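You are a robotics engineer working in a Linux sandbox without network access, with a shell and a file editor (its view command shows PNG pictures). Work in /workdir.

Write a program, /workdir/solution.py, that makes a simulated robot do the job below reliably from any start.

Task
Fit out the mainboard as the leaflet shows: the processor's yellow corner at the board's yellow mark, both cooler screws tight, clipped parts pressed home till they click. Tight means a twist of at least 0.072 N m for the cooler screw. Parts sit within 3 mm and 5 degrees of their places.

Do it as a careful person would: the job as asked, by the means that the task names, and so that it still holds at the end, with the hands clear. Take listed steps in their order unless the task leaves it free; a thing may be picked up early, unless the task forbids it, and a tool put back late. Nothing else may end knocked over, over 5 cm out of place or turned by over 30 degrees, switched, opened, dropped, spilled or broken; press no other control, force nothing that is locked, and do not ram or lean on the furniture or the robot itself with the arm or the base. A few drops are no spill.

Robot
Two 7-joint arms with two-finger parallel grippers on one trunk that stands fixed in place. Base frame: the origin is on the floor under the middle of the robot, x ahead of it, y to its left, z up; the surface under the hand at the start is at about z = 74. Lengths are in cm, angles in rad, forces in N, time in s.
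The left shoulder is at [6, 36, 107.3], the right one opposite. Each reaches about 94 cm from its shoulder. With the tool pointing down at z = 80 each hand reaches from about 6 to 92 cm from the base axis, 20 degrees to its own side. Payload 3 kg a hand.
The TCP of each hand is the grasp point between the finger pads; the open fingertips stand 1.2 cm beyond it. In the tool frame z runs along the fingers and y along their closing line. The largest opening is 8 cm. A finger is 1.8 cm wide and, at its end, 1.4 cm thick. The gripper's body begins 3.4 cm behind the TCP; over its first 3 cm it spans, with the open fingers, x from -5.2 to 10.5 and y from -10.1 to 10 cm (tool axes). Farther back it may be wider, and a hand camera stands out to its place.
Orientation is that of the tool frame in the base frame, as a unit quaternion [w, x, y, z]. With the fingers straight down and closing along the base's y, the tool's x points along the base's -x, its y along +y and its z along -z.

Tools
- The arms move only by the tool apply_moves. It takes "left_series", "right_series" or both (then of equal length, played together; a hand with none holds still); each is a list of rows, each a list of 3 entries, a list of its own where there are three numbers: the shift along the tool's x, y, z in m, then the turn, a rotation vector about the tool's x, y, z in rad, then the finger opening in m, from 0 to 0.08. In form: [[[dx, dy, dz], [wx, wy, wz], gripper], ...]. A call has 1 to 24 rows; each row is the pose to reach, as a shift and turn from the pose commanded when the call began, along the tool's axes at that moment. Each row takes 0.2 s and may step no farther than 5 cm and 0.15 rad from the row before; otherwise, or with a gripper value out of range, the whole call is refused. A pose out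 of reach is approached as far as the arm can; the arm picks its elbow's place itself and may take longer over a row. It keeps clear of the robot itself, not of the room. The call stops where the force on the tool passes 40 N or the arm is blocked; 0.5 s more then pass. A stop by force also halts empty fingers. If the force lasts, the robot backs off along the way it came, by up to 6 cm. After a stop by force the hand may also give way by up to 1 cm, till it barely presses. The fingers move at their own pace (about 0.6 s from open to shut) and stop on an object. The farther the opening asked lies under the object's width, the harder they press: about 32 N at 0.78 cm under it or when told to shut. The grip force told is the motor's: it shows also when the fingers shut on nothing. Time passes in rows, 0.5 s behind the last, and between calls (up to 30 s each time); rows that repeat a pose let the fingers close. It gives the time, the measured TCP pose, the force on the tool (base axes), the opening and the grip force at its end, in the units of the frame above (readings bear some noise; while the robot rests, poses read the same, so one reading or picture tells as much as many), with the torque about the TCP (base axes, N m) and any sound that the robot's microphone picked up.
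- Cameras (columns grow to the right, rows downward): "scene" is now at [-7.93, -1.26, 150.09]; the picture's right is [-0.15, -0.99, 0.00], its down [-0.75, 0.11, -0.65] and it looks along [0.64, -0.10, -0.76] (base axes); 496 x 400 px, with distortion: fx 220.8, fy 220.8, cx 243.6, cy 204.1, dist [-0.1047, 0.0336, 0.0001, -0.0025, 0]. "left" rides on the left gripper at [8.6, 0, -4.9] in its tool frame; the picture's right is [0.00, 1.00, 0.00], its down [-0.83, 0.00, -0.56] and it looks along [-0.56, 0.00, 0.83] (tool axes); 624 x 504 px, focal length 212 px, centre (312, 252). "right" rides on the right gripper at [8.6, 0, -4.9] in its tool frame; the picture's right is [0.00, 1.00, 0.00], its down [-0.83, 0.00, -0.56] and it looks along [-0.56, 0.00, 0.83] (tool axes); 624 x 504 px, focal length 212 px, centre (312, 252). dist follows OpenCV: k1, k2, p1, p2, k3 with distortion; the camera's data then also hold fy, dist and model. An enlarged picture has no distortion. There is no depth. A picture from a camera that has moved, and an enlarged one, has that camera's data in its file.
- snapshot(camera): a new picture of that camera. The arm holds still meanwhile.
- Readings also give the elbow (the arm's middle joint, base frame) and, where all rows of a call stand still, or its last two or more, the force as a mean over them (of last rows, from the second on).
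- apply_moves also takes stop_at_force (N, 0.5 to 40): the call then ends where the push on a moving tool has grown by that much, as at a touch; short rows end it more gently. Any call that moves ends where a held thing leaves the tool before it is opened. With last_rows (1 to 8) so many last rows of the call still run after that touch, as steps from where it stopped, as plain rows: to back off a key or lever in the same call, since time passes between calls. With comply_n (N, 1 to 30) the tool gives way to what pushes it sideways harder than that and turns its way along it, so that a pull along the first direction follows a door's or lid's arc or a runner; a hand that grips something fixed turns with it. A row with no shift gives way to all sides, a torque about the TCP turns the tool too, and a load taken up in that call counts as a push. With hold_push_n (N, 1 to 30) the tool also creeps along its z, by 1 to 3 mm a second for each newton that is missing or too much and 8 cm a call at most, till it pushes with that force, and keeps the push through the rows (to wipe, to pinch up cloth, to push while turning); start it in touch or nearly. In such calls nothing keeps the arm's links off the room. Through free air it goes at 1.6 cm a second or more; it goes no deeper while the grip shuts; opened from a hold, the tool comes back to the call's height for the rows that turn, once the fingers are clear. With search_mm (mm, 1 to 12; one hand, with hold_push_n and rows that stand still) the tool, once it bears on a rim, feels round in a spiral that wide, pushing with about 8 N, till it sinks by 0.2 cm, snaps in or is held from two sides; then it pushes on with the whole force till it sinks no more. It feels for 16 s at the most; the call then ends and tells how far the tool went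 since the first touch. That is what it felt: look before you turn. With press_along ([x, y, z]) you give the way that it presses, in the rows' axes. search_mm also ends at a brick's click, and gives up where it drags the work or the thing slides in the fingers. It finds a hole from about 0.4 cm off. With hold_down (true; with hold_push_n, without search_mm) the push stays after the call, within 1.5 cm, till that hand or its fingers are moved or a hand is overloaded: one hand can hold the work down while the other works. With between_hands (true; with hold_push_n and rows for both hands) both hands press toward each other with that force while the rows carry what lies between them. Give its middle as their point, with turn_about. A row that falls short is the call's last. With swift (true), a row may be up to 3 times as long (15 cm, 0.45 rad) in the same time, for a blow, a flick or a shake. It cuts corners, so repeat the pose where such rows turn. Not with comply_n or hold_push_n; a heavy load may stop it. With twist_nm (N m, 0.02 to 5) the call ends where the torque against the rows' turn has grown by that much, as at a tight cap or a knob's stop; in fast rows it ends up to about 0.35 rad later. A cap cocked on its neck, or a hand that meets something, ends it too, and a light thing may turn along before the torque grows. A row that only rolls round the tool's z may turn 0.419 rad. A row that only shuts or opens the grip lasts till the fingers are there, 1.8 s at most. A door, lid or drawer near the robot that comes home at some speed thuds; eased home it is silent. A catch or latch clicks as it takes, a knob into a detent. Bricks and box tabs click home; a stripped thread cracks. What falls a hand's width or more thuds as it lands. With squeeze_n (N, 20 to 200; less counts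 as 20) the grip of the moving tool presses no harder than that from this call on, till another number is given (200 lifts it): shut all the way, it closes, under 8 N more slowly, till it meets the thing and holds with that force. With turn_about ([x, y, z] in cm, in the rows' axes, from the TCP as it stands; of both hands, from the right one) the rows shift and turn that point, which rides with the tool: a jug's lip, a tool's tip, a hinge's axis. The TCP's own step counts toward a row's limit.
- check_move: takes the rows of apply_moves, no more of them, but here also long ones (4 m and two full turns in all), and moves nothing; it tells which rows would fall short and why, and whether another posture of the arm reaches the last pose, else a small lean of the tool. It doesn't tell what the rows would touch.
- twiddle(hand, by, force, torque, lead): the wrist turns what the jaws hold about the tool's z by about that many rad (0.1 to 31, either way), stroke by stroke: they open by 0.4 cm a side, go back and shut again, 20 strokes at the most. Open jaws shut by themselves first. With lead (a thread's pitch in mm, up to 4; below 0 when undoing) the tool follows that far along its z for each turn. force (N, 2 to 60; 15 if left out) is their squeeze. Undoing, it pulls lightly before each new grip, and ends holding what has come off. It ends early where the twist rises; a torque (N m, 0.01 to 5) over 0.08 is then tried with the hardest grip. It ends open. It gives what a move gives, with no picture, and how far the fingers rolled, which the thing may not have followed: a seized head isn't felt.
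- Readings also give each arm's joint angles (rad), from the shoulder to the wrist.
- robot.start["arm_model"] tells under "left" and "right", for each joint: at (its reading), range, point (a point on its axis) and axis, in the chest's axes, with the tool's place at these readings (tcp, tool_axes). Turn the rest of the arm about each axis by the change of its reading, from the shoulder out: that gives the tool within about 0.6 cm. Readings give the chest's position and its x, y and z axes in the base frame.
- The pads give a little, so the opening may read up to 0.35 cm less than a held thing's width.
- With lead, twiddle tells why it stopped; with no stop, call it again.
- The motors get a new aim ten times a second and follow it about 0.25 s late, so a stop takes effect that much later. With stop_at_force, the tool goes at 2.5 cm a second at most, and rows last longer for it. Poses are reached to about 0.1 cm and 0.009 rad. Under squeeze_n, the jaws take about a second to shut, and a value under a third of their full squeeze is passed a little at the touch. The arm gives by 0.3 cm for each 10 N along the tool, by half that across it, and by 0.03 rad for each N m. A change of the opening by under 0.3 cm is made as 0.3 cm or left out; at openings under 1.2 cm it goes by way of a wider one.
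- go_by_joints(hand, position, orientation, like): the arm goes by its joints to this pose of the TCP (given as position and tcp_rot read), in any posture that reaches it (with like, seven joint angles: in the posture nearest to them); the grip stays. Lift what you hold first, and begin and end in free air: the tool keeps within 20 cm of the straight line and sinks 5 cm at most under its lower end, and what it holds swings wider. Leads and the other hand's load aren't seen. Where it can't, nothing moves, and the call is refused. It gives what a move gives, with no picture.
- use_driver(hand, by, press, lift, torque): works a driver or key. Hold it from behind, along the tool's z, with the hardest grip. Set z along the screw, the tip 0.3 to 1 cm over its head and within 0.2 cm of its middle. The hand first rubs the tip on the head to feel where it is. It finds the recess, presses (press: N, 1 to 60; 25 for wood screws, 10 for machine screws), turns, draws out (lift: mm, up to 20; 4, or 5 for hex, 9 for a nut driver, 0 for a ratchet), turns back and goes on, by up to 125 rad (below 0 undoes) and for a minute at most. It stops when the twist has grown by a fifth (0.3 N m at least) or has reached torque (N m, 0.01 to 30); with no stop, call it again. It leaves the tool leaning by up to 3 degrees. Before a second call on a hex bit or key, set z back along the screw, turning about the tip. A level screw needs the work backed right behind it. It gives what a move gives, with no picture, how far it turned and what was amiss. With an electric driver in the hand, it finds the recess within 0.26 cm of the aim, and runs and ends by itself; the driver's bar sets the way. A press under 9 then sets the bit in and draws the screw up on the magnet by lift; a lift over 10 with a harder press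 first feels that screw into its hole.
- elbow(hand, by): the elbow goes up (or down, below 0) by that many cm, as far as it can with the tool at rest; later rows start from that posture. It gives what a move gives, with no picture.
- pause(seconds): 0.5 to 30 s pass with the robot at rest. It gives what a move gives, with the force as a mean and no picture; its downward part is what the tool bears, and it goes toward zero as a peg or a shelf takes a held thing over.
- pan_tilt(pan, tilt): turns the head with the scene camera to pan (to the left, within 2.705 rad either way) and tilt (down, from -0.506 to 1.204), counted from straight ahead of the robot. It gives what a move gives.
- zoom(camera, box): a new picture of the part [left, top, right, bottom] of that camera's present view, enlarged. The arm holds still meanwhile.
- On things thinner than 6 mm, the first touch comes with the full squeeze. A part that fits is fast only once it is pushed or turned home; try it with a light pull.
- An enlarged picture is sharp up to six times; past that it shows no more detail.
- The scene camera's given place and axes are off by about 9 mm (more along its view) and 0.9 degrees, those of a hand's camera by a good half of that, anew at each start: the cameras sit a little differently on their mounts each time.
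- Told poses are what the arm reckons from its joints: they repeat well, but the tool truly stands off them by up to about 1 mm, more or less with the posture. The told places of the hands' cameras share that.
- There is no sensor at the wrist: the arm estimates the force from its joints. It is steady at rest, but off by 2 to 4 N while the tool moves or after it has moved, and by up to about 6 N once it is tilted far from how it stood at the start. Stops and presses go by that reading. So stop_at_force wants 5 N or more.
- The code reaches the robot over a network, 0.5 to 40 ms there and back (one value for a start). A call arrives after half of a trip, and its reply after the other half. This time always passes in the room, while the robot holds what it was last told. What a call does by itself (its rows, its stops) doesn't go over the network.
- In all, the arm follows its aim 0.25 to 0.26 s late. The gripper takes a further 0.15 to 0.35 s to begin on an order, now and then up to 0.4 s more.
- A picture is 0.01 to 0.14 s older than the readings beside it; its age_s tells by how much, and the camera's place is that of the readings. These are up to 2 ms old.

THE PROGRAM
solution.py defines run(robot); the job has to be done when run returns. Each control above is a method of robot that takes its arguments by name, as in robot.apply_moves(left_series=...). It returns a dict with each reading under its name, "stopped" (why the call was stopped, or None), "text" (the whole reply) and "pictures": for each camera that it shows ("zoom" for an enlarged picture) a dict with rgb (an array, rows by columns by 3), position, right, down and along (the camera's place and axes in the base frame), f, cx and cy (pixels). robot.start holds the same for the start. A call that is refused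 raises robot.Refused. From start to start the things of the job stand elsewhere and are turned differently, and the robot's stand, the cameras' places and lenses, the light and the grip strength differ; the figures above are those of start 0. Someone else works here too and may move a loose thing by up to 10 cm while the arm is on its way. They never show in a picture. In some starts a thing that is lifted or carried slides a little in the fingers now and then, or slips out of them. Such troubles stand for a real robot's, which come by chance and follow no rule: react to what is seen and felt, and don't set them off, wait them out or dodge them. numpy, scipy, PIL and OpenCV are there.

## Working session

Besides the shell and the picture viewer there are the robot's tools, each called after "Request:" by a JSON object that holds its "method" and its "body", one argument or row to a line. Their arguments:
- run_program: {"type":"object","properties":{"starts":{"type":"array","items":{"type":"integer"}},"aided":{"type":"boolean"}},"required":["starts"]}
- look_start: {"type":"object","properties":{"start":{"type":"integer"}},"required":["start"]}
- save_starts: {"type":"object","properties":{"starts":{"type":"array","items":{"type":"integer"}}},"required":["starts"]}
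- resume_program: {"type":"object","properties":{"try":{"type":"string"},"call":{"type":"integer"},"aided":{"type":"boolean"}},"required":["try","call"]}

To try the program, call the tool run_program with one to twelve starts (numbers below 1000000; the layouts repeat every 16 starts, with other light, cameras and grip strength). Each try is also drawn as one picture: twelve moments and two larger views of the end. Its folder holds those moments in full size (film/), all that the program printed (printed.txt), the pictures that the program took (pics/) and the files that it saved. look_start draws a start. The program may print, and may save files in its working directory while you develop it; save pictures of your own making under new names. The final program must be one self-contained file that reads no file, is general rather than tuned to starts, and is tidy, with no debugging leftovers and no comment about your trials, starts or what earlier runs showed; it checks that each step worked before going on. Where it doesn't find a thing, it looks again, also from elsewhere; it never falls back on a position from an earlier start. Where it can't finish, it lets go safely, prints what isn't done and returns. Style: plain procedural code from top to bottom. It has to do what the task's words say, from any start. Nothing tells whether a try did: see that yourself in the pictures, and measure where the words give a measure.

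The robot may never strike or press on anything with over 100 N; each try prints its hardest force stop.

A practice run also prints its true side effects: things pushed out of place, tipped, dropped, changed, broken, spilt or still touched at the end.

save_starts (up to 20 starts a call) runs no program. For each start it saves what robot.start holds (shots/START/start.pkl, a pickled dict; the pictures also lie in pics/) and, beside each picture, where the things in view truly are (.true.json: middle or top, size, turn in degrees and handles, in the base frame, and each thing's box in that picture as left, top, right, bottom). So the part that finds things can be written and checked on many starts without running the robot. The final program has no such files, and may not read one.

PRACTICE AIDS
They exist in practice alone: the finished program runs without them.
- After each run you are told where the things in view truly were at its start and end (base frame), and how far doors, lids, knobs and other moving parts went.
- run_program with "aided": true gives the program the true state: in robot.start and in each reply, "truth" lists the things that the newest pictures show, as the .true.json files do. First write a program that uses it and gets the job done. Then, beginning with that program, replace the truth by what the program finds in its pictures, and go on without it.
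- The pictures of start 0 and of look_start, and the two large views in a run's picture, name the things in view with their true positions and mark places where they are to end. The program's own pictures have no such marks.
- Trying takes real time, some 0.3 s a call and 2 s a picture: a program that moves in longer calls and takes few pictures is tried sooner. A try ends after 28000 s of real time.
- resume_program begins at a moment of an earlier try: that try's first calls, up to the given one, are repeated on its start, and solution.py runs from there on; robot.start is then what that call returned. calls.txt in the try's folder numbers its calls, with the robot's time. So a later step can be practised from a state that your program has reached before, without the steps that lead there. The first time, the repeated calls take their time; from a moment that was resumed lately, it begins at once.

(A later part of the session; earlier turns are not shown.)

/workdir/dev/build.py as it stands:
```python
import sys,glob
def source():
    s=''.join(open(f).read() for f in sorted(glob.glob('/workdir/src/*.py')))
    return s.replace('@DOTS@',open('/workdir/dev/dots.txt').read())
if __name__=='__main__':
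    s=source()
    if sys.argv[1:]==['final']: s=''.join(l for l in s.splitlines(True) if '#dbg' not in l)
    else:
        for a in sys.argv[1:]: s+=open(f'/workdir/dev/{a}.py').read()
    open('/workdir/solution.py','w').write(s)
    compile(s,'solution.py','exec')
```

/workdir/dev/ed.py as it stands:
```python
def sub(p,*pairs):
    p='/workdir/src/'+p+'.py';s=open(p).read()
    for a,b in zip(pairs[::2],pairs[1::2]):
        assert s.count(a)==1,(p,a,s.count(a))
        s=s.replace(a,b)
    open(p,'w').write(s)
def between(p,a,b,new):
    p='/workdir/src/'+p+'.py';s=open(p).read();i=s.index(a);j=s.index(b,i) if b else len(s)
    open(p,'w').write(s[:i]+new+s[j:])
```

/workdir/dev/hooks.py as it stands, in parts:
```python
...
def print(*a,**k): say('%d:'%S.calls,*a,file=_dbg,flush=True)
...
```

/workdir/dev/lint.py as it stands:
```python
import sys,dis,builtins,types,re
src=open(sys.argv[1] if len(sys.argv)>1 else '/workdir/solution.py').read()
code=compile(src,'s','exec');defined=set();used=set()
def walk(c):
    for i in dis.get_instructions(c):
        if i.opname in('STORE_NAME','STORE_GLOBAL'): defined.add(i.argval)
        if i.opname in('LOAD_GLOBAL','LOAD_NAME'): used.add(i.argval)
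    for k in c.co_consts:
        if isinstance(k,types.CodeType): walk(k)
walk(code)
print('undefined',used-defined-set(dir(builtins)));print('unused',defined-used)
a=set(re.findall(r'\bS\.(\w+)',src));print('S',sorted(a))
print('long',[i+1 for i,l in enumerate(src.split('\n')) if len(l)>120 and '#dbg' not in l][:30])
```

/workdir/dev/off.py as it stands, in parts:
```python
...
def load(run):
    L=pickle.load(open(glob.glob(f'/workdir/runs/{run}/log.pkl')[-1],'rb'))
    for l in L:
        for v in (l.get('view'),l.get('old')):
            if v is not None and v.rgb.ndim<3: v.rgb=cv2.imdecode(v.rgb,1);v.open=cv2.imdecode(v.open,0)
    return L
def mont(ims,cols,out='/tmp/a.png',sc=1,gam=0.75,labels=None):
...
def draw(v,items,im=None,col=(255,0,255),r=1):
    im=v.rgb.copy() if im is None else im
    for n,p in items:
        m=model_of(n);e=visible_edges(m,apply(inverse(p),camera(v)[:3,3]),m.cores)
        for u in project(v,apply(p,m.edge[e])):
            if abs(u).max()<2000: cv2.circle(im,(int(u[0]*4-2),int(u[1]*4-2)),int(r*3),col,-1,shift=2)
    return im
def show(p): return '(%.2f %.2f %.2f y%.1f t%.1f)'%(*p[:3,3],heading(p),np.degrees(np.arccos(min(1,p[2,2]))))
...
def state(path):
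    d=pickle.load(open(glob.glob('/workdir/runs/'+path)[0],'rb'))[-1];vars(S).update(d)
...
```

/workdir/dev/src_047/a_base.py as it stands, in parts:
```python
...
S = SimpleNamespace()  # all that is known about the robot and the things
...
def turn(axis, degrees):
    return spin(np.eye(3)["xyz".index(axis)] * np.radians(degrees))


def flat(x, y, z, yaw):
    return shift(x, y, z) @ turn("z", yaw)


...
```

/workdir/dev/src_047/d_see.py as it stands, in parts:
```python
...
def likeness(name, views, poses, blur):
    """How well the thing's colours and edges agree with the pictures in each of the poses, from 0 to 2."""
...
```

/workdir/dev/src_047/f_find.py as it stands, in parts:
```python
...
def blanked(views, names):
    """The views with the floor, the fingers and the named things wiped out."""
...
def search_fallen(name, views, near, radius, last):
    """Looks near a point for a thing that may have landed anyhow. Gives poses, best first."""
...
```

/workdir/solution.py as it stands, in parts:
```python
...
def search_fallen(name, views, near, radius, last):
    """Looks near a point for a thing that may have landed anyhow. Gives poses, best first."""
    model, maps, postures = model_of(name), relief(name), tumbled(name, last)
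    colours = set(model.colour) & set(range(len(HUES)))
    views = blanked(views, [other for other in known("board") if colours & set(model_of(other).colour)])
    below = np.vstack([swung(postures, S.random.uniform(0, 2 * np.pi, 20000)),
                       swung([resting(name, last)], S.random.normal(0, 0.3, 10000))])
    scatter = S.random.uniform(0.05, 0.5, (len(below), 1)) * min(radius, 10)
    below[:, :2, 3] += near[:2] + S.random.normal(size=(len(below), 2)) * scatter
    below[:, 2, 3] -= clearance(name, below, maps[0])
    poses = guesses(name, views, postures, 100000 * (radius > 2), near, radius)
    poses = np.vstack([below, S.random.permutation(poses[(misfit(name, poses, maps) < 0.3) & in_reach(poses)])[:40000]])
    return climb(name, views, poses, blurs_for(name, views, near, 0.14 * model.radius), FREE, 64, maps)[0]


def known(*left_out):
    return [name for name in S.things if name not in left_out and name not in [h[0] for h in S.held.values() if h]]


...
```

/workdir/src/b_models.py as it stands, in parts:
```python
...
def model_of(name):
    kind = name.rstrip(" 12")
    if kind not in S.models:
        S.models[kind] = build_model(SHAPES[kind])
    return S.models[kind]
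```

```bash
cd /workdir; sed -n 1,140p src/b_models.py | cut -c1-170; cat > dev/t37.py <<'EOF'
exec(open('/workdir/dev/off.py').read())
state('050_start310/state_drive_sink_380.pkl')
L=load('052_start310')
W=[l for l in L if l['tag']=='wide']
print([l['call'] for l in W])
true=flat(77.65,18.5,77.56,-73.1)@turn('x',180)
ims=[]
for g in range(0,len(W)-2,3):
    ls=W[g:g+3];S.things=dict(ls[0]['things']);S.mount=ls[0]['mount'];S.held=ls[0]['held'];S.things.pop('cooler',None)
    views=[l['view'] for l in ls]
    for v in views: v.maps=[]
    last=flat(72,19,79,104);near=np.array([72,19,75.])
    for wiped in ([],['leaflet']):
        S.random=np.random.default_rng(1)
        vs=blanked(views,wiped)
        P=search_fallen('cooler',vs,near,16,last)[:6]
        sc=likeness('cooler',vs,P,0.04*model_of('cooler').radius)
        print(g,wiped,[(show(p),round(float(s),2)) for p,s in zip(P[:4],sc)],'true',likeness('cooler',vs,true[None],0.25))
    if g==0: ims=[draw(v,[('cooler',true)]) for v in views]
mont(ims,3)
EOF
python3 dev/t37.py
```

```text
# ---------------------------------------------------------------- the things

FIN = 0.06  # half the thickness of a cooling fin


def box(colour, x, y, z, corner=0.0):
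    """An upright box with rounded corners; a single number stands for the range -x to x."""
    low, high = np.transpose([r if isinstance(r, tuple) else (-r, r) for r in (x, y, z)])
    return [(colour, (low + high) / 2, (high - low) / 2, corner)]


def rod(colour, radius, bottom, top):
    return box(colour, radius, radius, (bottom, top), radius)


def spot(colour, radius, z):
    """A hole or a round patch in a top face."""
    return rod(colour, radius, z, z + 0.002)


def at(boxes, xs, ys):
    return [(colour, middle + [x, y, 0], half, corner) for x in np.atleast_1d(xs) for y in np.atleast_1d(ys)
            for colour, middle, half, corner in boxes]


def finned(colour, half_x, half_y, count, fins, top, holes):
    """A heat sink: a plate with two holes and a row of fins that run along y."""
    return (box(colour, half_x, half_y, (0, 0.3), 0.2) + at(spot(None, 0.18, 0.3), *holes)
            + at(box(colour, FIN, fins[1], (0.3, top)), np.linspace(-1, 1, count) * (fins[0] - FIN), 0))


def slot(x, y, half_x, half_y):
    return at(box("white", half_x, half_y, (0, 0.7)), x, y)


SHAPES = {
    "board": (
        box("dark", 12.6, 11.1, (-1.6, -1.1)) + box("dark", 11.5, 10, (-0.16, 0))
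        + at(box("dark", 2.27, 2.27, (0, 0.3)) + box("gold", 1.7, 1.7, (0.3, 0.302)), -1.4, 4)
        + slot((6.6, 9), 2.8, 0.36, 6.925) + slot(-3.2, -4.4, 4.525, 0.36) + slot(-6.35, -8.8, 1.375, 0.36)
        + at(box(None, 0.7, 0.85, (0, 1.4)), -10.9, (7.6, 2.8, -1.8))
        + at(box(None, 0.7, 0.85, (0, 2.5)), -10.9, (5.2, 0.4))
        + at(box("dark", 0.48, 2.6, (0, 1.25)), 10.8, 2.4) + at(box("dark", 1.3, 0.3, (0, 0.65)), 2, -9.3)
        + at(rod(None, 0.3, 0, 0.7), -6.9, (7.5, 6.6, 2.1, 1.2)) + at(rod(None, 0.3, 0, 0.7), (3.2, 4.1), 8.8)
        + at(rod(None, 0.3, 0, 0.7), (-2, -1.1, -0.2), -9.3) + at(rod(None, 0.92, 0, 0.35), 2.8, -7.6)
        + at(rod(None, 0.5, 0, 0.96), (-6.1, 3.3), 4)
        + at(rod(None, 0.15, 0, 1.9), 2.3, 5.2) + at(rod(None, 0.15, 0, 1.9), -5.1, 2.8)
        + at(rod(None, 0.15, 0, 0.85), -8.6, (1.7, 7.1)) + at(rod(None, 0.15, 0, 0.85), (-4.2, 1.4), 8.8)
        + at(rod(None, 0.15, 0, 0.85), (-7, -0.2), -1.4) + at(rod(None, 0.15, 0, 0.85), (6.3, 9.7), -6.8)),
    "processor": box("green", 1.875, 1.875, (0, 0.12)) + box(None, 1.575, 1.575, (0.12, 0.44)),
    "frame": (at(box("red", 2.89, 0.262, (0, 0.7)), 0, (-2.628, 2.628))
              + at(box("red", 0.262, 2.89, (0, 0.7)), (-2.628, 2.628), 0)),
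    "low sink": finned("green", 3.3, 0.8, 14, (2.4, 0.8), 1.5, ((-2.8, 2.8), 0)),
    "tall sink": finned("blue", 1.1, 3.2, 6, (1.1, 2.3), 2.2, (0, (-2.7, 2.7))),
    "drive sink": finned("gold", 3.9, 1.1, 17, (3, 1.1), 1.0, ((-3.4, 3.4), 0)),
    "chipset sink": finned("purple", 2.2, 1.8, 7, (1.3, 1.8), 1.2, ((-1.7, 1.7), 0)),
    "cooler": (
        box(None, 1.7, 1.7, (0, 0.28)) + box("grey", 5.4, 1.7, (0.28, 0.58), 0.2)
        + box("grey", 2.9, 2.9, (0.58, 0.93))
        + at(box("busy", FIN, 2.9, (0.93, 3)), np.linspace(-2.84, 2.84, 19), 0)
        + at(rod(None, 0.15, 3, 3.6), (-2.5, 2.5), (-2.5, 2.5)) + at(spot(None, 0.27, 0.58), (-4.7, 4.7), 0)
        + at(spot(None, 0.18, 0.58), 3.7, 1.2) + at(spot(None, 0.18, 0.58), -3.7, -1.2)),
    "fan": (box(None, 3, 3, (0, 1.5), 0.3) + box("white", 3, 3, (1.5, 1.502), 0.3) + spot("brown", 2.82, 1.502)
            + spot(None, 1.05, 1.504) + at(spot(None, 0.18, 1.502), (-2.5, 2.5), (-2.5, 2.5))),
    "screw": rod("busy", 0.16, 0, 0.1) + rod("busy", 0.225, 0.1, 1) + rod("busy", 0.45, 1, 1.33)
             + rod("busy", 0.36, 1.33, 1.4),
    "memory": (box("gold", 0.07, 6.665, (0, 0.55)) + box("teal", 0.33, 6.55, (0.55, 3.33))
               + box(None, 0.29, (-5.85, 4.5), (3.33, 3.42)) + box("orange", 0.35, (4.5, 6.5), (2, 3.5))),
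    "network card": (
        box("gold", 1.11, 0.08, (0, 0.56)) + box("green", (-2.54, 4.5), 0.08, (0.56, 5))
        + box(None, (-2.66, -2.54), (-1.3, 0.1), (0.46, 6)) + box("dark", (0.5, 3.07), (-0.68, -0.08), (1.6, 4.2))
        + box(None, (-2.45, -0.64), (-0.68, -0.08), (2.35, 3.97))),
    "video card": (
        box("gold", 4.26, 0.08, (0, 0.54)) + box("dark", (-5.71, 9.29), 0.08, (0.54, 6.33))
        + box("red", (-5.45, 9), (-1.86, -0.08), (0.82, 6.1))
        + box(None, (-5.83, -5.71), (-1.95, 0.08), (0.2, 6.75))),
    "rest": box("orange", 2.8, 2.8, (0, 0.4)) + box(None, 1.3, 1.3, (0.4, 1.5)),
    "block": box("orange", 4, 1.8, (0, 1.4), 0.2) + at(spot(None, 0.245, 1.4), (-1.8, 1.8), 0),
    "holder": (
        box("white", 8.77, 11.75, (0, 0.58))
        + at(box("white", 0.6, 0.23, (0.58, 2.8)), (-4, 4), (6.35, 9))
        + at(box("white", 0.5, 0.9, (0.58, 1.4)), (-4, 4), 7.5)
        + at(box("white", 0.6, 0.23, (0.58, 2.8)), (-2.4, 2), (-0.35, 1.05))
        + at(box("white", 0.65, 0.23, (0.58, 2.2)), (-5.4, 3.4), (-11.02, -9.78, -6.62, -5.38))),
    "leaflet": box("paper", (0, 0.3), 21, (0, 30)),
    "stand": (box("wood", 9.5, 3.5, (0, 6.9), 0.4) + at(spot(None, 0.45, 6.9), 4.2, 0)
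              + at(rod("blue", 1.35, 9.5, 19.4), -4.2, 0)),
    "driver": (rod(None, 0.08, 0, 0.7) + rod(None, 0.3, 0.7, 9.3) + rod("dark", 1.4, 9.3, 11.5)
               + box("red", 0.4, (-3.05, 0), (9.8, 10.55)) + box("orange", 2.1, 2.1, (11.5, 21.7), 0.6)
               + at(box("dark", 0.015, 1.28, (12.57, 18.97)), (-2.1, 2.1), 0)),
}

# The gold dots that are printed on the board, in tenths of a mm.
DOTS = np.array([pair.split(",") + [0] for pair in """
@DOTS@
    """.split()], float) / 100


def within(points, boxes):
    """Which points lie in one of the boxes."""
    _, middles, halves, corners = map(np.array, zip(*boxes))
    beyond = np.abs(points[:, None] - middles) - halves
    sideways = np.linalg.norm(np.maximum(beyond[..., :2] + corners[:, None], 0), axis=-1)
    return ((sideways <= corners) & (beyond[..., 2] < 0)).any(1)


def spaced(half, step):
    count = max(1, round(2 * half / step))
    return ((np.arange(count) + 0.5) / count * 2 - 1) * half


def samples_of(middle, half, corner, step):
    """Points on a box's edges, as (point, normal, other normal, rounded), and on its faces, with normals."""
    rim, edges, faces, up = [], [], [], np.eye(3)[2]
    for quarter in range(4):
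        sign = np.array([(1, 1), (-1, 1), (-1, -1), (1, -1)][quarter] + (0,))
        out, onward = turn("z", 90 * quarter)[:3, :2].T
        straight = half @ np.abs(onward) - corner
        rim += [(out * half + onward * s, out) for s in spaced(straight, step) if straight > 1e-6]
        pivot = sign * (half - corner)
        if corner:
            normals = [out * np.cos(a) + onward * np.sin(a) for a in np.linspace(0, np.pi / 2, 7)]
            rim += [(pivot + corner * unit(a + b), unit(a + b)) for a, b in zip(normals, normals[1:])]
            uprights = [(pivot + corner * unit(a + b), a, b, True) for a, b in zip(normals, normals[1:])]
        else:
            uprights = [(pivot, out, onward, False)]
        edges += [(p + z * up, a, b, rounded) for p, a, b, rounded in uprights
                  for z in spaced(half[2], step) if half[2] > 0.07]
    for side in (up, -up) if half[2] > 0.01 else (up,):
        edges += [(p + side * half, side, normal, False) for p, normal in rim]
        faces += [(np.array([x, y, side[2] * half[2]]), side) for x in spaced(half[0], step)
                  for y in spaced(half[1], step)
                  if np.hypot(*np.maximum(np.abs([x, y]) - half[:2] + corner, 0)) <= corner]
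    faces += [(p + z * up, normal) for p, normal in rim for z in spaced(half[2], step) if half[2] > 0.01]
    return [(middle + p, *rest) for p, *rest in edges], [(middle + p, normal) for p, normal in faces]


def build_model(boxes):
    """The outer edges, coloured faces and solid boxes of a shape."""
[503, 507, 510, 601, 605, 608, 694, 698, 701, 797, 801, 804, 899, 903, 906, 1012, 1016, 1019]
0 [] [('(80.03 5.84 76.49 y-67.3 t42.7)', 0.95), ('(77.62 18.57 77.58 y-73.0 t178.4)', 0.95), ('(77.12 6.93 76.79 y83.5 t66.2)', 0.93), ('(76.85 8.03 76.85 y93.1 t61.2)', 0.94)] true [0.938]
0 ['leaflet'] [('(77.62 18.55 77.57 y107.0 t179.0)', 0.95), ('(77.55 18.54 77.77 y106.0 t175.3)', 0.91), ('(77.54 18.49 77.86 y-73.6 t170.9)', 0.86), ('(77.54 18.47 77.86 y-71.9 t173.1)', 0.89)] true [0.935]
3 [] [('(79.25 6.29 77.05 y-69.3 t46.5)', 0.97), ('(77.62 18.58 77.60 y106.6 t179.0)', 0.96), ('(77.00 7.66 77.08 y87.2 t65.5)', 0.95), ('(77.41 8.93 76.94 y88.8 t72.3)', 0.91)] true [0.931]
3 ['leaflet'] [('(77.57 18.53 77.64 y106.8 t178.0)', 0.96), ('(77.61 18.56 77.52 y-73.2 t179.5)', 0.95), ('(77.50 18.60 77.79 y105.8 t175.7)', 0.93), ('(77.50 18.46 78.11 y-71.5 t172.3)', 0.84)] true [0.927]
6 [] [('(77.29 9.07 76.88 y86.6 t64.6)', 0.92), ('(76.96 4.63 77.19 y83.9 t72.9)', 0.91), ('(76.97 5.76 76.79 y75.1 t69.3)', 0.94), ('(76.89 6.87 77.77 y88.9 t70.8)', 0.89)] true [0.914]
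6 ['leaflet'] [('(77.57 18.55 77.69 y106.0 t176.6)', 0.93), ('(77.55 18.54 77.70 y-73.5 t176.9)', 0.92), ('(77.55 18.54 77.79 y-74.7 t175.2)', 0.9), ('(63.47 0.55 78.91 y-90.5 t101.2)', 0.77)] true [0.909]
9 [] [('(81.71 5.56 78.77 y-29.7 t143.4)', 0.9), ('(77.18 5.79 76.31 y67.7 t54.5)', 0.96), ('(77.50 8.64 76.42 y88.8 t58.8)', 0.93), ('(76.45 7.46 77.43 y-74.4 t64.1)', 0.93)] true [0.934]
9 ['leaflet'] [('(77.67 18.50 77.66 y106.6 t179.3)', 0.94), ('(77.65 18.51 77.56 y-73.2 t178.6)', 0.93), ('(77.62 18.53 77.69 y-74.3 t177.1)', 0.92), ('(77.63 18.48 77.71 y107.2 t178.2)', 0.93)] true [0.931]
12 [] [('(77.69 18.48 77.58 y106.5 t179.4)', 0.97), ('(77.68 18.48 77.58 y-73.8 t179.0)', 0.94), ('(76.56 7.10 76.59 y94.7 t55.6)', 0.96), ('(77.34 5.60 76.34 y-105.6 t62.5)', 0.93)] true [0.926]
12 ['leaflet'] [('(77.66 18.47 77.58 y106.6 t178.6)', 0.98), ('(77.59 18.50 77.70 y-73.9 t177.1)', 0.94), ('(77.60 18.45 77.68 y-71.8 t176.6)', 0.92), ('(77.50 18.37 77.97 y-68.2 t170.4)', 0.88)] true [0.918]
15 [] [('(82.12 6.73 78.71 y-14.4 t140.3)', 0.99), ('(80.58 7.75 79.29 y-120.2 t110.1)', 0.96), ('(79.64 5.08 76.29 y-62.6 t44.4)', 0.93), ('(76.54 7.02 76.59 y92.7 t55.6)', 0.95)] true [0.945]
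15 ['leaflet'] [('(77.60 18.53 77.61 y-73.6 t178.5)', 1.0), ('(77.60 18.49 77.55 y106.6 t178.8)', 0.98), ('(77.64 18.50 77.55 y-72.6 t178.5)', 0.95), ('(77.37 18.47 77.92 y-76.9 t172.9)', 0.93)] true [0.939]
```

```bash
cd /workdir; python3 - <<'EOF'
exec(open('dev/ed.py').read())
sub('f_find','''    views = blanked(views, [other for other in known("board") if colours & set(model_of(other).colour)])
''','''    alike = [other for other in known("board") if colours & set(model_of(other).colour)]
    views = blanked(views, ["leaflet"] + alike)
''')
EOF
python3 dev/build.py final && python3 dev/lint.py; cp solution.py dev/final_053.py; rm -rf dev/src_053; cp -r src dev/src_053; wc solution.py; grep -n "print(" solution.py
```

```text
undefined set()
unused {'__static_attributes__', 'run', '__qualname__', '__firstlineno__', '__doc__', '__module__'}
S ['aim', 'arms', 'balance', 'before', 'chest', 'doubt', 'held', 'idle', 'in_stand', 'lost', 'models', 'mount', 'opening', 'origin', 'plain', 'random', 'reading', 'rejected', 'resting', 'robot', 'seats', 'sounds', 'table_edge', 'things', 'tight', 'tried']
long []
  2659  16473 129128 solution.py
2489:            print("Trying again:", trouble)
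2510:            print("Trying again:", trouble)
2611:            print("Trying again:", trouble)
2623:            print("Looking again:", trouble)
2635:                print("While letting go:", trouble)
2640:            print("While drawing back:", trouble)
2654:        print("Giving up:", trouble)
2659:    print("Not done: " + ", ".join(undone) if undone else "All parts are fitted and both screws are tight.")
```

Request:
{"method": "run_program", "body": {
  "starts": [320,321,322,323,324,325,326,327]
}}

```text
start 320: the program ran to its end; ended at 1315 s after 888 calls; force stops 0; side effects: none; picture: runs/053_start320/film.png
truly, at the start (base frame, cm): bare mainboard middle [58.6, -14.3, 76.1], turned 173.0 degrees; processor middle [49.0, 10.0, 75.7], turned -98.0 degrees; socket frame middle [48.8, 25.1, 74.4], turned 145.0 degrees; processor cooler middle [77.3, 13.7, 75.8], turned 142.0 degrees; tall regulator heat sink middle [58.9, 24.4, 75.1], turned 93.0 degrees; low regulator heat sink middle [58.6, 15.9, 74.7], turned 134.0 degrees; chipset heat sink middle [50.0, 34.4, 74.6], turned -69.0 degrees; drive heat sink middle [65.2, 15.9, 74.5], turned -102.0 degrees; cooler screw middle [58.1, 9.4, 74.4], turned 166.0 degrees; cooler screw middle [48.7, 1.4, 74.4], turned -116.0 degrees; cooler fan middle [73.0, 31.4, 74.7], turned 85.0 degrees; memory stick middle [48.7, -44.0, 76.3], turned -171.0 degrees; memory stick middle [53.0, -43.4, 76.3], turned -171.0 degrees; video card middle [64.0, -52.2, 75.6], turned -22.0 degrees; network card middle [59.1, -43.0, 77.6], turned -81.0 degrees; screw block middle [60.3, 4.5, 74.7], turned 0.0 degrees
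truly, at the end (base frame, cm): bare mainboard middle [58.5, -14.3, 76.1], turned 173.0 degrees; processor middle [59.5, -18.5, 76.1], turned 173.0 degrees; socket frame middle [59.5, -18.5, 76.0], turned 173.0 degrees; processor cooler middle [59.5, -18.5, 78.1], turned -7.0 degrees; tall regulator heat sink middle [66.6, -19.8, 76.9], turned -7.0 degrees; low regulator heat sink middle [58.9, -23.2, 76.5], turned -7.0 degrees; chipset heat sink middle [51.4, -6.6, 76.4], turned -7.0 degrees; drive heat sink middle [62.3, -13.4, 76.3], turned -7.0 degrees; cooler screw middle [54.8, -17.9, 76.6], turned 50.0 degrees; cooler screw middle [64.1, -19.1, 76.6], turned -136.0 degrees; cooler fan middle [59.5, -18.5, 80.1], turned 83.0 degrees; memory stick middle [51.7, -16.3, 77.6], turned 173.0 degrees; memory stick middle [49.3, -16.0, 77.6], turned 173.0 degrees; video card middle [60.7, -9.2, 79.2], turned 173.0 degrees; network card middle [65.1, -5.7, 78.8], turned 173.0 degrees; card holder middle [59.1, -43.4, 75.4], turned -81.0 degrees
truly, parts that move: way bar (green end pushed in: it drives in; red: o slides from -5 (shut) to 5 (open) mm: 5 at the start, 5 to 5 on the way, 5 at the end
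All parts are fitted and both screws are tight.

start 321: the program ran to its end; ended at 1356 s after 919 calls; force stops 1, the hardest at 40 N; side effects: none; picture: runs/053_start321/film.png
truly, at the start (base frame, cm): bare mainboard middle [58.8, -0.1, 76.1], turned 86.0 degrees; processor middle [47.0, 18.7, 75.7], turned -103.0 degrees; socket frame middle [51.2, 41.6, 74.4], turned -92.0 degrees; processor cooler middle [69.2, 34.4, 75.8], turned -98.0 degrees; tall regulator heat sink middle [54.9, 51.4, 75.1], turned -6.0 degrees; low regulator heat sink middle [53.5, 28.8, 74.7], turned -72.0 degrees; chipset heat sink middle [66.8, 45.4, 74.6], turned -90.0 degrees; drive heat sink middle [45.3, 29.3, 74.5], turned -135.0 degrees; cooler screw middle [68.3, 25.1, 74.4], turned -43.0 degrees; cooler screw middle [68.9, 20.8, 74.4], turned -27.0 degrees; cooler fan middle [78.4, 21.5, 74.7], turned -105.0 degrees; memory stick middle [46.8, -24.0, 76.3], turned 180.0 degrees; memory stick middle [51.2, -24.0, 76.3], turned 180.0 degrees; video card middle [71.6, -22.3, 75.5], turned -142.0 degrees; network card middle [57.1, -24.5, 77.6], turned -90.0 degrees; processor rest middle [47.0, 18.7, 74.7], turned -103.0 degrees
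truly, at the end (base frame, cm): bare mainboard middle [58.8, -0.1, 76.1], turned 86.0 degrees; processor middle [54.7, -1.2, 76.1], turned 86.0 degrees; socket frame middle [54.7, -1.3, 76.0], turned 176.0 degrees; processor cooler middle [54.7, -1.2, 78.1], turned -94.0 degrees; tall regulator heat sink middle [53.9, -8.4, 76.9], turned -94.0 degrees; low regulator heat sink middle [49.9, -0.9, 76.5], turned -94.0 degrees; chipset heat sink middle [66.1, 7.5, 76.4], turned 86.0 degrees; drive heat sink middle [60.0, -3.8, 76.3], turned 86.0 degrees; cooler screw middle [55.0, 3.5, 76.6], turned -28.0 degrees; cooler fan middle [54.7, -1.2, 80.1], turned 86.0 degrees; memory stick middle [56.4, 6.7, 77.6], turned 86.0 degrees; memory stick middle [56.6, 9.1, 77.6], turned 87.0 degrees; video card middle [64.0, -1.9, 79.2], turned 86.0 degrees; network card middle [67.8, -6.1, 78.8], turned 86.0 degrees; electric cross screwdriver middle [77.9, -45.3, 89.9], turned -89.0 degrees; way bar (green end pushed in: it drives in; red: o middle [77.5, -45.3, 84.8], slid to 0.5 (shut -0.5, open 0.5)
truly, parts that move: way bar (green end pushed in: it drives in; red: o slides from -5 (shut) to 5 (open) mm: 5 at the start, 5 to 5 on the way, 5 at the end
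Trying again: the tall sink has slipped out of the fingers
Trying again: the tall sink has slipped out of the fingers
All parts are fitted and both screws are tight.

start 322: the program ran to its end; ended at 1304 s after 896 calls; force stops 0; side effects: none; picture: runs/053_start322/film.png
truly, at the start (base frame, cm): bare mainboard middle [51.8, -10.0, 76.1], turned -90.0 degrees; processor middle [38.4, 10.9, 75.7], turned -90.0 degrees; socket frame middle [35.2, -2.4, 74.4], turned -53.0 degrees; processor cooler middle [59.8, 18.2, 75.8], turned -87.0 degrees; tall regulator heat sink middle [46.3, 17.4, 75.1], turned -160.0 degrees; low regulator heat sink middle [67.0, 0.2, 74.7], turned -76.0 degrees; chipset heat sink middle [70.9, 25.7, 74.6], turned -65.0 degrees; drive heat sink middle [46.3, 35.8, 74.5], turned 36.0 degrees; cooler screw middle [38.3, 3.9, 74.4], turned -114.0 degrees; cooler screw middle [53.2, 15.2, 74.4], turned -102.0 degrees; cooler fan middle [37.1, 23.3, 74.7], turned 34.0 degrees; memory stick middle [36.2, -40.0, 76.3], turned -164.0 degrees; memory stick middle [40.4, -38.7, 76.3], turned -164.0 degrees; video card middle [62.0, -27.7, 75.4], turned -14.0 degrees; network card middle [46.3, -37.5, 77.6], turned -73.0 degrees; card holder middle [46.5, -38.0, 75.4], turned -74.0 degrees
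truly, at the end (base frame, cm): bare mainboard middle [51.8, -10.0, 76.1], turned -90.0 degrees; processor middle [55.8, -8.6, 76.1], turned -90.0 degrees; socket frame middle [55.7, -8.6, 76.0], turned -90.0 degrees; processor cooler middle [55.8, -8.6, 78.1], turned -90.0 degrees; tall regulator heat sink middle [56.2, -1.4, 76.9], turned -90.0 degrees; low regulator heat sink middle [60.6, -8.6, 76.5], turned 90.0 degrees; chipset heat sink middle [44.9, -18.0, 76.4], turned -90.0 degrees; drive heat sink middle [50.4, -6.4, 76.3], turned -90.0 degrees; cooler screw middle [55.8, -3.9, 76.6], turned 140.0 degrees; cooler screw middle [55.8, -13.3, 76.6], turned 135.0 degrees; cooler fan middle [55.8, -8.6, 80.1], turned 90.0 degrees; memory stick middle [54.5, -16.6, 77.6], turned -90.0 degrees; memory stick middle [54.5, -19.0, 77.6], turned -90.0 degrees; video card middle [46.4, -8.5, 79.2], turned -90.0 degrees; network card middle [42.4, -4.5, 78.8], turned -90.0 degrees; cross screwdriver middle [68.4, -46.0, 84.1], turned -52.0 degrees
Trying again: the frame is no longer where it was
All parts are fitted and both screws are tight.

start 323: the program ran to its end; ended at 1421 s after 976 calls; force stops 0; side effects: none; picture: runs/053_start323/film.png
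truly, at the start (base frame, cm): bare mainboard middle [51.9, -14.4, 76.1], turned 1.0 degrees; processor middle [42.2, 8.2, 75.7], turned -100.0 degrees; socket frame middle [52.7, 17.6, 74.4], turned -77.0 degrees; processor cooler middle [72.5, 8.0, 75.8], turned -72.0 degrees; tall regulator heat sink middle [47.9, 36.4, 75.1], turned 63.0 degrees; low regulator heat sink middle [66.7, 22.9, 74.7], turned -32.0 degrees; chipset heat sink middle [39.9, 21.2, 74.6], turned 83.0 degrees; drive heat sink middle [72.7, -15.4, 74.5], turned -84.0 degrees; cooler screw middle [44.4, 1.4, 74.4], turned -96.0 degrees; cooler fan middle [89.4, 14.9, 74.7], turned -86.0 degrees; memory stick middle [42.2, -45.3, 76.3], turned -166.0 degrees; memory stick middle [46.5, -44.2, 76.3], turned -166.0 degrees; video card middle [66.9, -34.7, 75.4], turned -37.0 degrees; network card middle [52.4, -43.2, 77.6], turned -76.0 degrees; screw block middle [55.3, 4.5, 74.7], turned 0.0 degrees; processor rest middle [42.2, 8.2, 74.7], turned -100.0 degrees
truly, at the end (base frame, cm): bare mainboard middle [51.9, -14.4, 76.1], turned 1.0 degrees; processor middle [50.5, -10.4, 76.1], turned 1.0 degrees; socket frame middle [50.5, -10.4, 76.0], turned -179.0 degrees; processor cooler middle [50.4, -10.4, 78.1], turned 1.0 degrees; tall regulator heat sink middle [43.2, -10.1, 76.9], turned 1.0 degrees; low regulator heat sink middle [50.4, -5.6, 76.5], turned -179.0 degrees; chipset heat sink middle [60.0, -21.1, 76.4], turned 1.0 degrees; drive heat sink middle [48.3, -15.9, 76.3], turned 1.0 degrees; cooler screw middle [55.1, -10.4, 76.6], turned 20.0 degrees; cooler screw middle [45.7, -10.5, 76.6], turned 52.0 degrees; cooler fan middle [50.4, -10.4, 80.1], turned 91.0 degrees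; memory stick middle [58.5, -11.5, 77.6], turned 1.0 degrees; memory stick middle [60.9, -11.5, 77.6], turned 1.0 degrees; video card middle [50.5, -19.8, 79.2], turned 1.0 degrees; network card middle [46.6, -23.9, 78.8], turned 1.0 degrees; electric cross screwdriver middle [74.6, -58.2, 89.9], turned -85.0 degrees
truly, parts that move: way bar (green end pushed in: it drives in; red: o slides from -5 (shut) to 5 (open) mm: 5 at the start, 5 to 5 on the way, 5 at the end
Trying again: the screw 1 has slipped out of the fingers
All parts are fitted and both screws are tight.

start 324: the program ran to its end; ended at 1138 s after 770 calls; force stops 0; side effects: none; picture: runs/053_start324/film.png
truly, at the start (base frame, cm): bare mainboard middle [47.3, -16.4, 76.1], turned -89.0 degrees; processor middle [44.7, 3.3, 75.7], turned -87.0 degrees; socket frame middle [42.3, 14.6, 74.4], turned -63.0 degrees; processor cooler middle [71.6, 11.5, 75.8], turned 102.0 degrees; tall regulator heat sink middle [62.0, 22.9, 75.1], turned -126.0 degrees; low regulator heat sink middle [64.5, -11.7, 74.7], turned -1.0 degrees; chipset heat sink middle [53.1, 14.6, 74.6], turned -95.0 degrees; drive heat sink middle [53.2, 25.6, 74.5], turned 32.0 degrees; cooler screw middle [64.5, 1.4, 74.4], turned 151.0 degrees; cooler screw middle [61.3, -2.7, 74.4], turned 108.0 degrees; cooler fan middle [76.1, 22.7, 74.7], turned 14.0 degrees; memory stick middle [41.1, -46.6, 76.3], turned -160.0 degrees; memory stick middle [45.2, -45.1, 76.3], turned -160.0 degrees; video card middle [67.6, -22.4, 75.1], turned 88.0 degrees; network card middle [51.0, -43.5, 77.6], turned -70.0 degrees; card holder middle [51.2, -43.9, 75.4], turned -70.0 degrees
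truly, at the end (base frame, cm): bare mainboard middle [47.3, -16.4, 76.1], turned -89.0 degrees; socket frame middle [51.3, -14.9, 76.0], turned -179.0 degrees; processor cooler middle [51.3, -15.0, 78.1], turned 91.0 degrees; tall regulator heat sink middle [51.6, -7.7, 76.9], turned -89.0 degrees; low regulator heat sink middle [56.1, -14.9, 76.5], turned -89.0 degrees; chipset heat sink middle [40.6, -24.5, 76.4], turned -89.0 degrees; drive heat sink middle [45.8, -12.8, 76.3], turned 91.0 degrees; cooler screw middle [51.2, -10.2, 76.6], turned 144.0 degrees; cooler screw middle [51.4, -19.6, 76.6], turned -26.0 degrees; cooler fan middle [51.3, -15.0, 80.1], turned -89.0 degrees; memory stick middle [50.2, -23.0, 77.6], turned -89.0 degrees; memory stick middle [50.2, -25.4, 77.6], turned -89.0 degrees; video card middle [41.9, -15.0, 79.2], turned -89.0 degrees; network card middle [37.8, -11.1, 78.8], turned -89.0 degrees; electric cross screwdriver middle [72.2, -58.4, 89.9], turned -106.0 degrees; way bar (green end pushed in: it drives in; red: o middle [71.8, -58.3, 84.8], slid to 0.5 (shut -0.5, open 0.5)
truly, parts that move: way bar (green end pushed in: it drives in; red: o slides from -5 (shut) to 5 (open) mm: 5 at the start, 5 to 5 on the way, 5 at the end
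All parts are fitted and both screws are tight.

start 325: the program ran to its end; ended at 1410 s after 932 calls; force stops 0; side effects: none; picture: runs/053_start325/film.png
truly, at the start (base frame, cm): bare mainboard middle [55.7, -10.1, 76.1], turned 4.0 degrees; processor middle [44.9, 7.0, 75.7], turned -81.0 degrees; socket frame middle [45.0, 21.2, 74.4], turned -138.0 degrees; processor cooler middle [73.7, 11.1, 75.8], turned -107.0 degrees; tall regulator heat sink middle [54.3, 20.3, 75.1], turned -86.0 degrees; low regulator heat sink middle [76.9, -4.8, 74.7], turned 18.0 degrees; chipset heat sink middle [56.4, 39.6, 74.6], turned -96.0 degrees; drive heat sink middle [72.6, 33.7, 74.5], turned 76.0 degrees; cooler screw middle [53.9, 6.5, 75.5], turned -71.0 degrees; cooler screw middle [56.3, 16.2, 74.4], turned 82.0 degrees; cooler fan middle [56.7, 30.2, 74.7], turned -37.0 degrees; memory stick middle [47.8, -34.6, 76.3], turned 165.0 degrees; memory stick middle [52.1, -35.7, 76.3], turned 165.0 degrees; video card middle [61.1, -42.9, 77.0], turned 76.0 degrees; network card middle [57.7, -37.7, 77.6], turned -105.0 degrees; card holder middle [57.6, -38.2, 75.4], turned -105.0 degrees
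truly, at the end (base frame, cm): bare mainboard middle [55.7, -10.1, 76.1], turned 4.0 degrees; processor middle [54.0, -6.2, 76.1], turned 4.0 degrees; socket frame middle [54.0, -6.2, 76.0], turned -176.0 degrees; processor cooler middle [54.0, -6.2, 78.1], turned 4.0 degrees; tall regulator heat sink middle [46.8, -6.3, 76.9], turned -176.0 degrees; low regulator heat sink middle [53.7, -1.4, 76.5], turned -176.0 degrees; chipset heat sink middle [64.1, -16.3, 76.4], turned 4.0 degrees; drive heat sink middle [52.2, -11.7, 76.3], turned -176.0 degrees; cooler screw middle [49.3, -6.5, 76.6], turned -171.0 degrees; cooler screw middle [58.7, -5.8, 76.6], turned -5.0 degrees; cooler fan middle [54.0, -6.2, 80.1], turned 94.0 degrees; memory stick middle [62.1, -6.8, 77.6], turned 4.0 degrees; memory stick middle [64.5, -6.7, 77.6], turned 4.0 degrees; video card middle [54.6, -15.5, 79.2], turned 4.0 degrees; network card middle [50.9, -19.8, 78.8], turned 4.0 degrees; card holder middle [57.7, -38.2, 75.4], turned -105.0 degrees
truly, parts that move: way bar (green end pushed in: it drives in; red: o slides from -5 (shut) to 5 (open) mm: 5 at the start, 5 to 5 on the way, 5 at the end
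Trying again: the processor has slipped out of the fingers
Trying again: the tall sink has slipped out of the fingers
Trying again: the screw 1 has slipped out of the fingers
Trying again: the network card has slipped out of the fingers
All parts are fitted and both screws are tight.

start 326: the program ran to its end; ended at 1117 s after 785 calls; force stops 0; side effects: none; picture: runs/053_start326/film.png
truly, at the start (base frame, cm): bare mainboard middle [51.4, -10.5, 76.1], turned -94.0 degrees; processor middle [48.6, 18.3, 75.7], turned -83.0 degrees; socket frame middle [32.2, 23.2, 74.4], turned 77.0 degrees; processor cooler middle [72.0, 20.0, 75.8], turned -75.0 degrees; tall regulator heat sink middle [62.9, 10.1, 75.1], turned 61.0 degrees; low regulator heat sink middle [46.6, 25.9, 74.7], turned -44.0 degrees; chipset heat sink middle [38.6, 10.5, 74.6], turned 8.0 degrees; drive heat sink middle [57.0, 26.0, 74.5], turned 141.0 degrees; cooler screw middle [58.1, 15.4, 74.4], turned -132.0 degrees; cooler fan middle [47.3, 36.2, 74.7], turned -27.0 degrees; memory stick middle [41.4, -39.5, 76.3], turned -177.0 degrees; memory stick middle [45.8, -39.3, 76.3], turned -177.0 degrees; video card middle [56.6, -48.5, 75.7], turned -20.0 degrees; network card middle [51.8, -39.5, 77.6], turned -87.0 degrees; card holder middle [51.8, -40.0, 75.4], turned -87.0 degrees; processor rest middle [48.6, 18.3, 74.7], turned -83.0 degrees
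truly, at the end (base frame, cm): bare mainboard middle [51.4, -10.5, 76.1], turned -94.0 degrees; processor middle [55.5, -9.4, 76.1], turned -95.0 degrees; socket frame middle [55.5, -9.4, 76.0], turned 176.0 degrees; processor cooler middle [55.5, -9.4, 78.1], turned -94.0 degrees; tall regulator heat sink middle [56.4, -2.2, 76.9], turned 86.0 degrees; low regulator heat sink middle [60.2, -9.7, 76.5], turned -94.0 degrees; chipset heat sink middle [44.0, -18.0, 76.4], turned 86.0 degrees; drive heat sink middle [50.2, -6.8, 76.3], turned 86.0 degrees; cooler screw middle [55.1, -14.1, 76.6], turned -47.0 degrees; cooler fan middle [55.5, -9.4, 80.1], turned -4.0 degrees; memory stick middle [53.7, -17.3, 77.6], turned -94.0 degrees; memory stick middle [53.5, -19.7, 77.6], turned -94.0 degrees; video card middle [46.1, -8.6, 79.2], turned -94.0 degrees; network card middle [42.4, -4.4, 78.8], turned -94.0 degrees; electric cross screwdriver middle [70.6, -50.9, 89.9], turned -82.0 degrees; way bar (green end pushed in: it drives in; red: o middle [70.2, -50.9, 84.8], slid to 0.5 (shut -0.5, open 0.5)
truly, parts that move: way bar (green end pushed in: it drives in; red: o slides from -5 (shut) to 5 (open) mm: 5 at the start, 5 to 5 on the way, 5 at the end; electric cross screwdriver shaft turns from 0 (shut) to 360 (open) degrees: -4699.8 at the start, -4699.8 to -4699.8 on the way, -4699.8 at the end
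All parts are fitted and both screws are tight.

start 327: the program ran to its end; ended at 1279 s after 862 calls; force stops 0; side effects: none; picture: runs/053_start327/film.png
truly, at the start (base frame, cm): bare mainboard middle [42.1, -12.3, 76.1], turned 177.0 degrees; processor middle [35.8, 4.7, 75.7], turned -94.0 degrees; socket frame middle [35.7, 13.5, 74.4], turned -88.0 degrees; processor cooler middle [70.2, 17.0, 75.8], turned -8.0 degrees; tall regulator heat sink middle [47.7, 31.8, 75.1], turned -64.0 degrees; low regulator heat sink middle [66.5, -21.0, 74.7], turned 59.0 degrees; chipset heat sink middle [41.3, 23.4, 74.6], turned -62.0 degrees; drive heat sink middle [61.6, -2.8, 74.5], turned 133.0 degrees; cooler screw middle [57.2, 11.3, 74.4], turned 92.0 degrees; cooler screw middle [49.6, 13.8, 74.4], turned -48.0 degrees; cooler fan middle [67.8, 28.1, 74.7], turned -128.0 degrees; memory stick middle [35.0, -43.8, 76.3], turned -179.0 degrees; memory stick middle [39.4, -43.7, 76.3], turned -179.0 degrees; video card middle [60.7, -34.6, 75.5], turned 52.0 degrees; network card middle [45.4, -44.2, 77.6], turned -89.0 degrees; cross screwdriver middle [67.2, -53.5, 84.1], turned -82.0 degrees
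truly, at the end (base frame, cm): bare mainboard middle [42.0, -12.3, 76.1], turned 177.0 degrees; socket frame middle [43.2, -16.3, 76.0], turned 177.0 degrees; processor cooler middle [43.2, -16.4, 78.1], turned -3.0 degrees; tall regulator heat sink middle [50.4, -17.2, 76.9], turned -3.0 degrees; low regulator heat sink middle [42.9, -21.2, 76.5], turned -3.0 degrees; chipset heat sink middle [34.4, -5.1, 76.4], turned 177.0 degrees; drive heat sink middle [45.7, -11.1, 76.3], turned 177.0 degrees; cooler screw middle [38.5, -16.1, 76.6], turned 55.0 degrees; cooler screw middle [47.9, -16.6, 76.6], turned -135.0 degrees; cooler fan middle [43.2, -16.4, 80.1], turned -4.0 degrees; memory stick middle [35.3, -14.7, 77.6], turned 177.0 degrees; memory stick middle [32.9, -14.6, 77.6], turned 177.0 degrees; video card middle [43.8, -7.0, 79.2], turned 177.0 degrees; network card middle [48.0, -3.2, 78.8], turned 177.0 degrees; cross screwdriver middle [67.2, -53.5, 84.1], turned -82.0 degrees; electric cross screwdriver middle [68.7, -61.8, 89.9], turned -82.0 degrees
Trying again: the drive sink is no longer where it was
All parts are fitted and both screws are tight.
```

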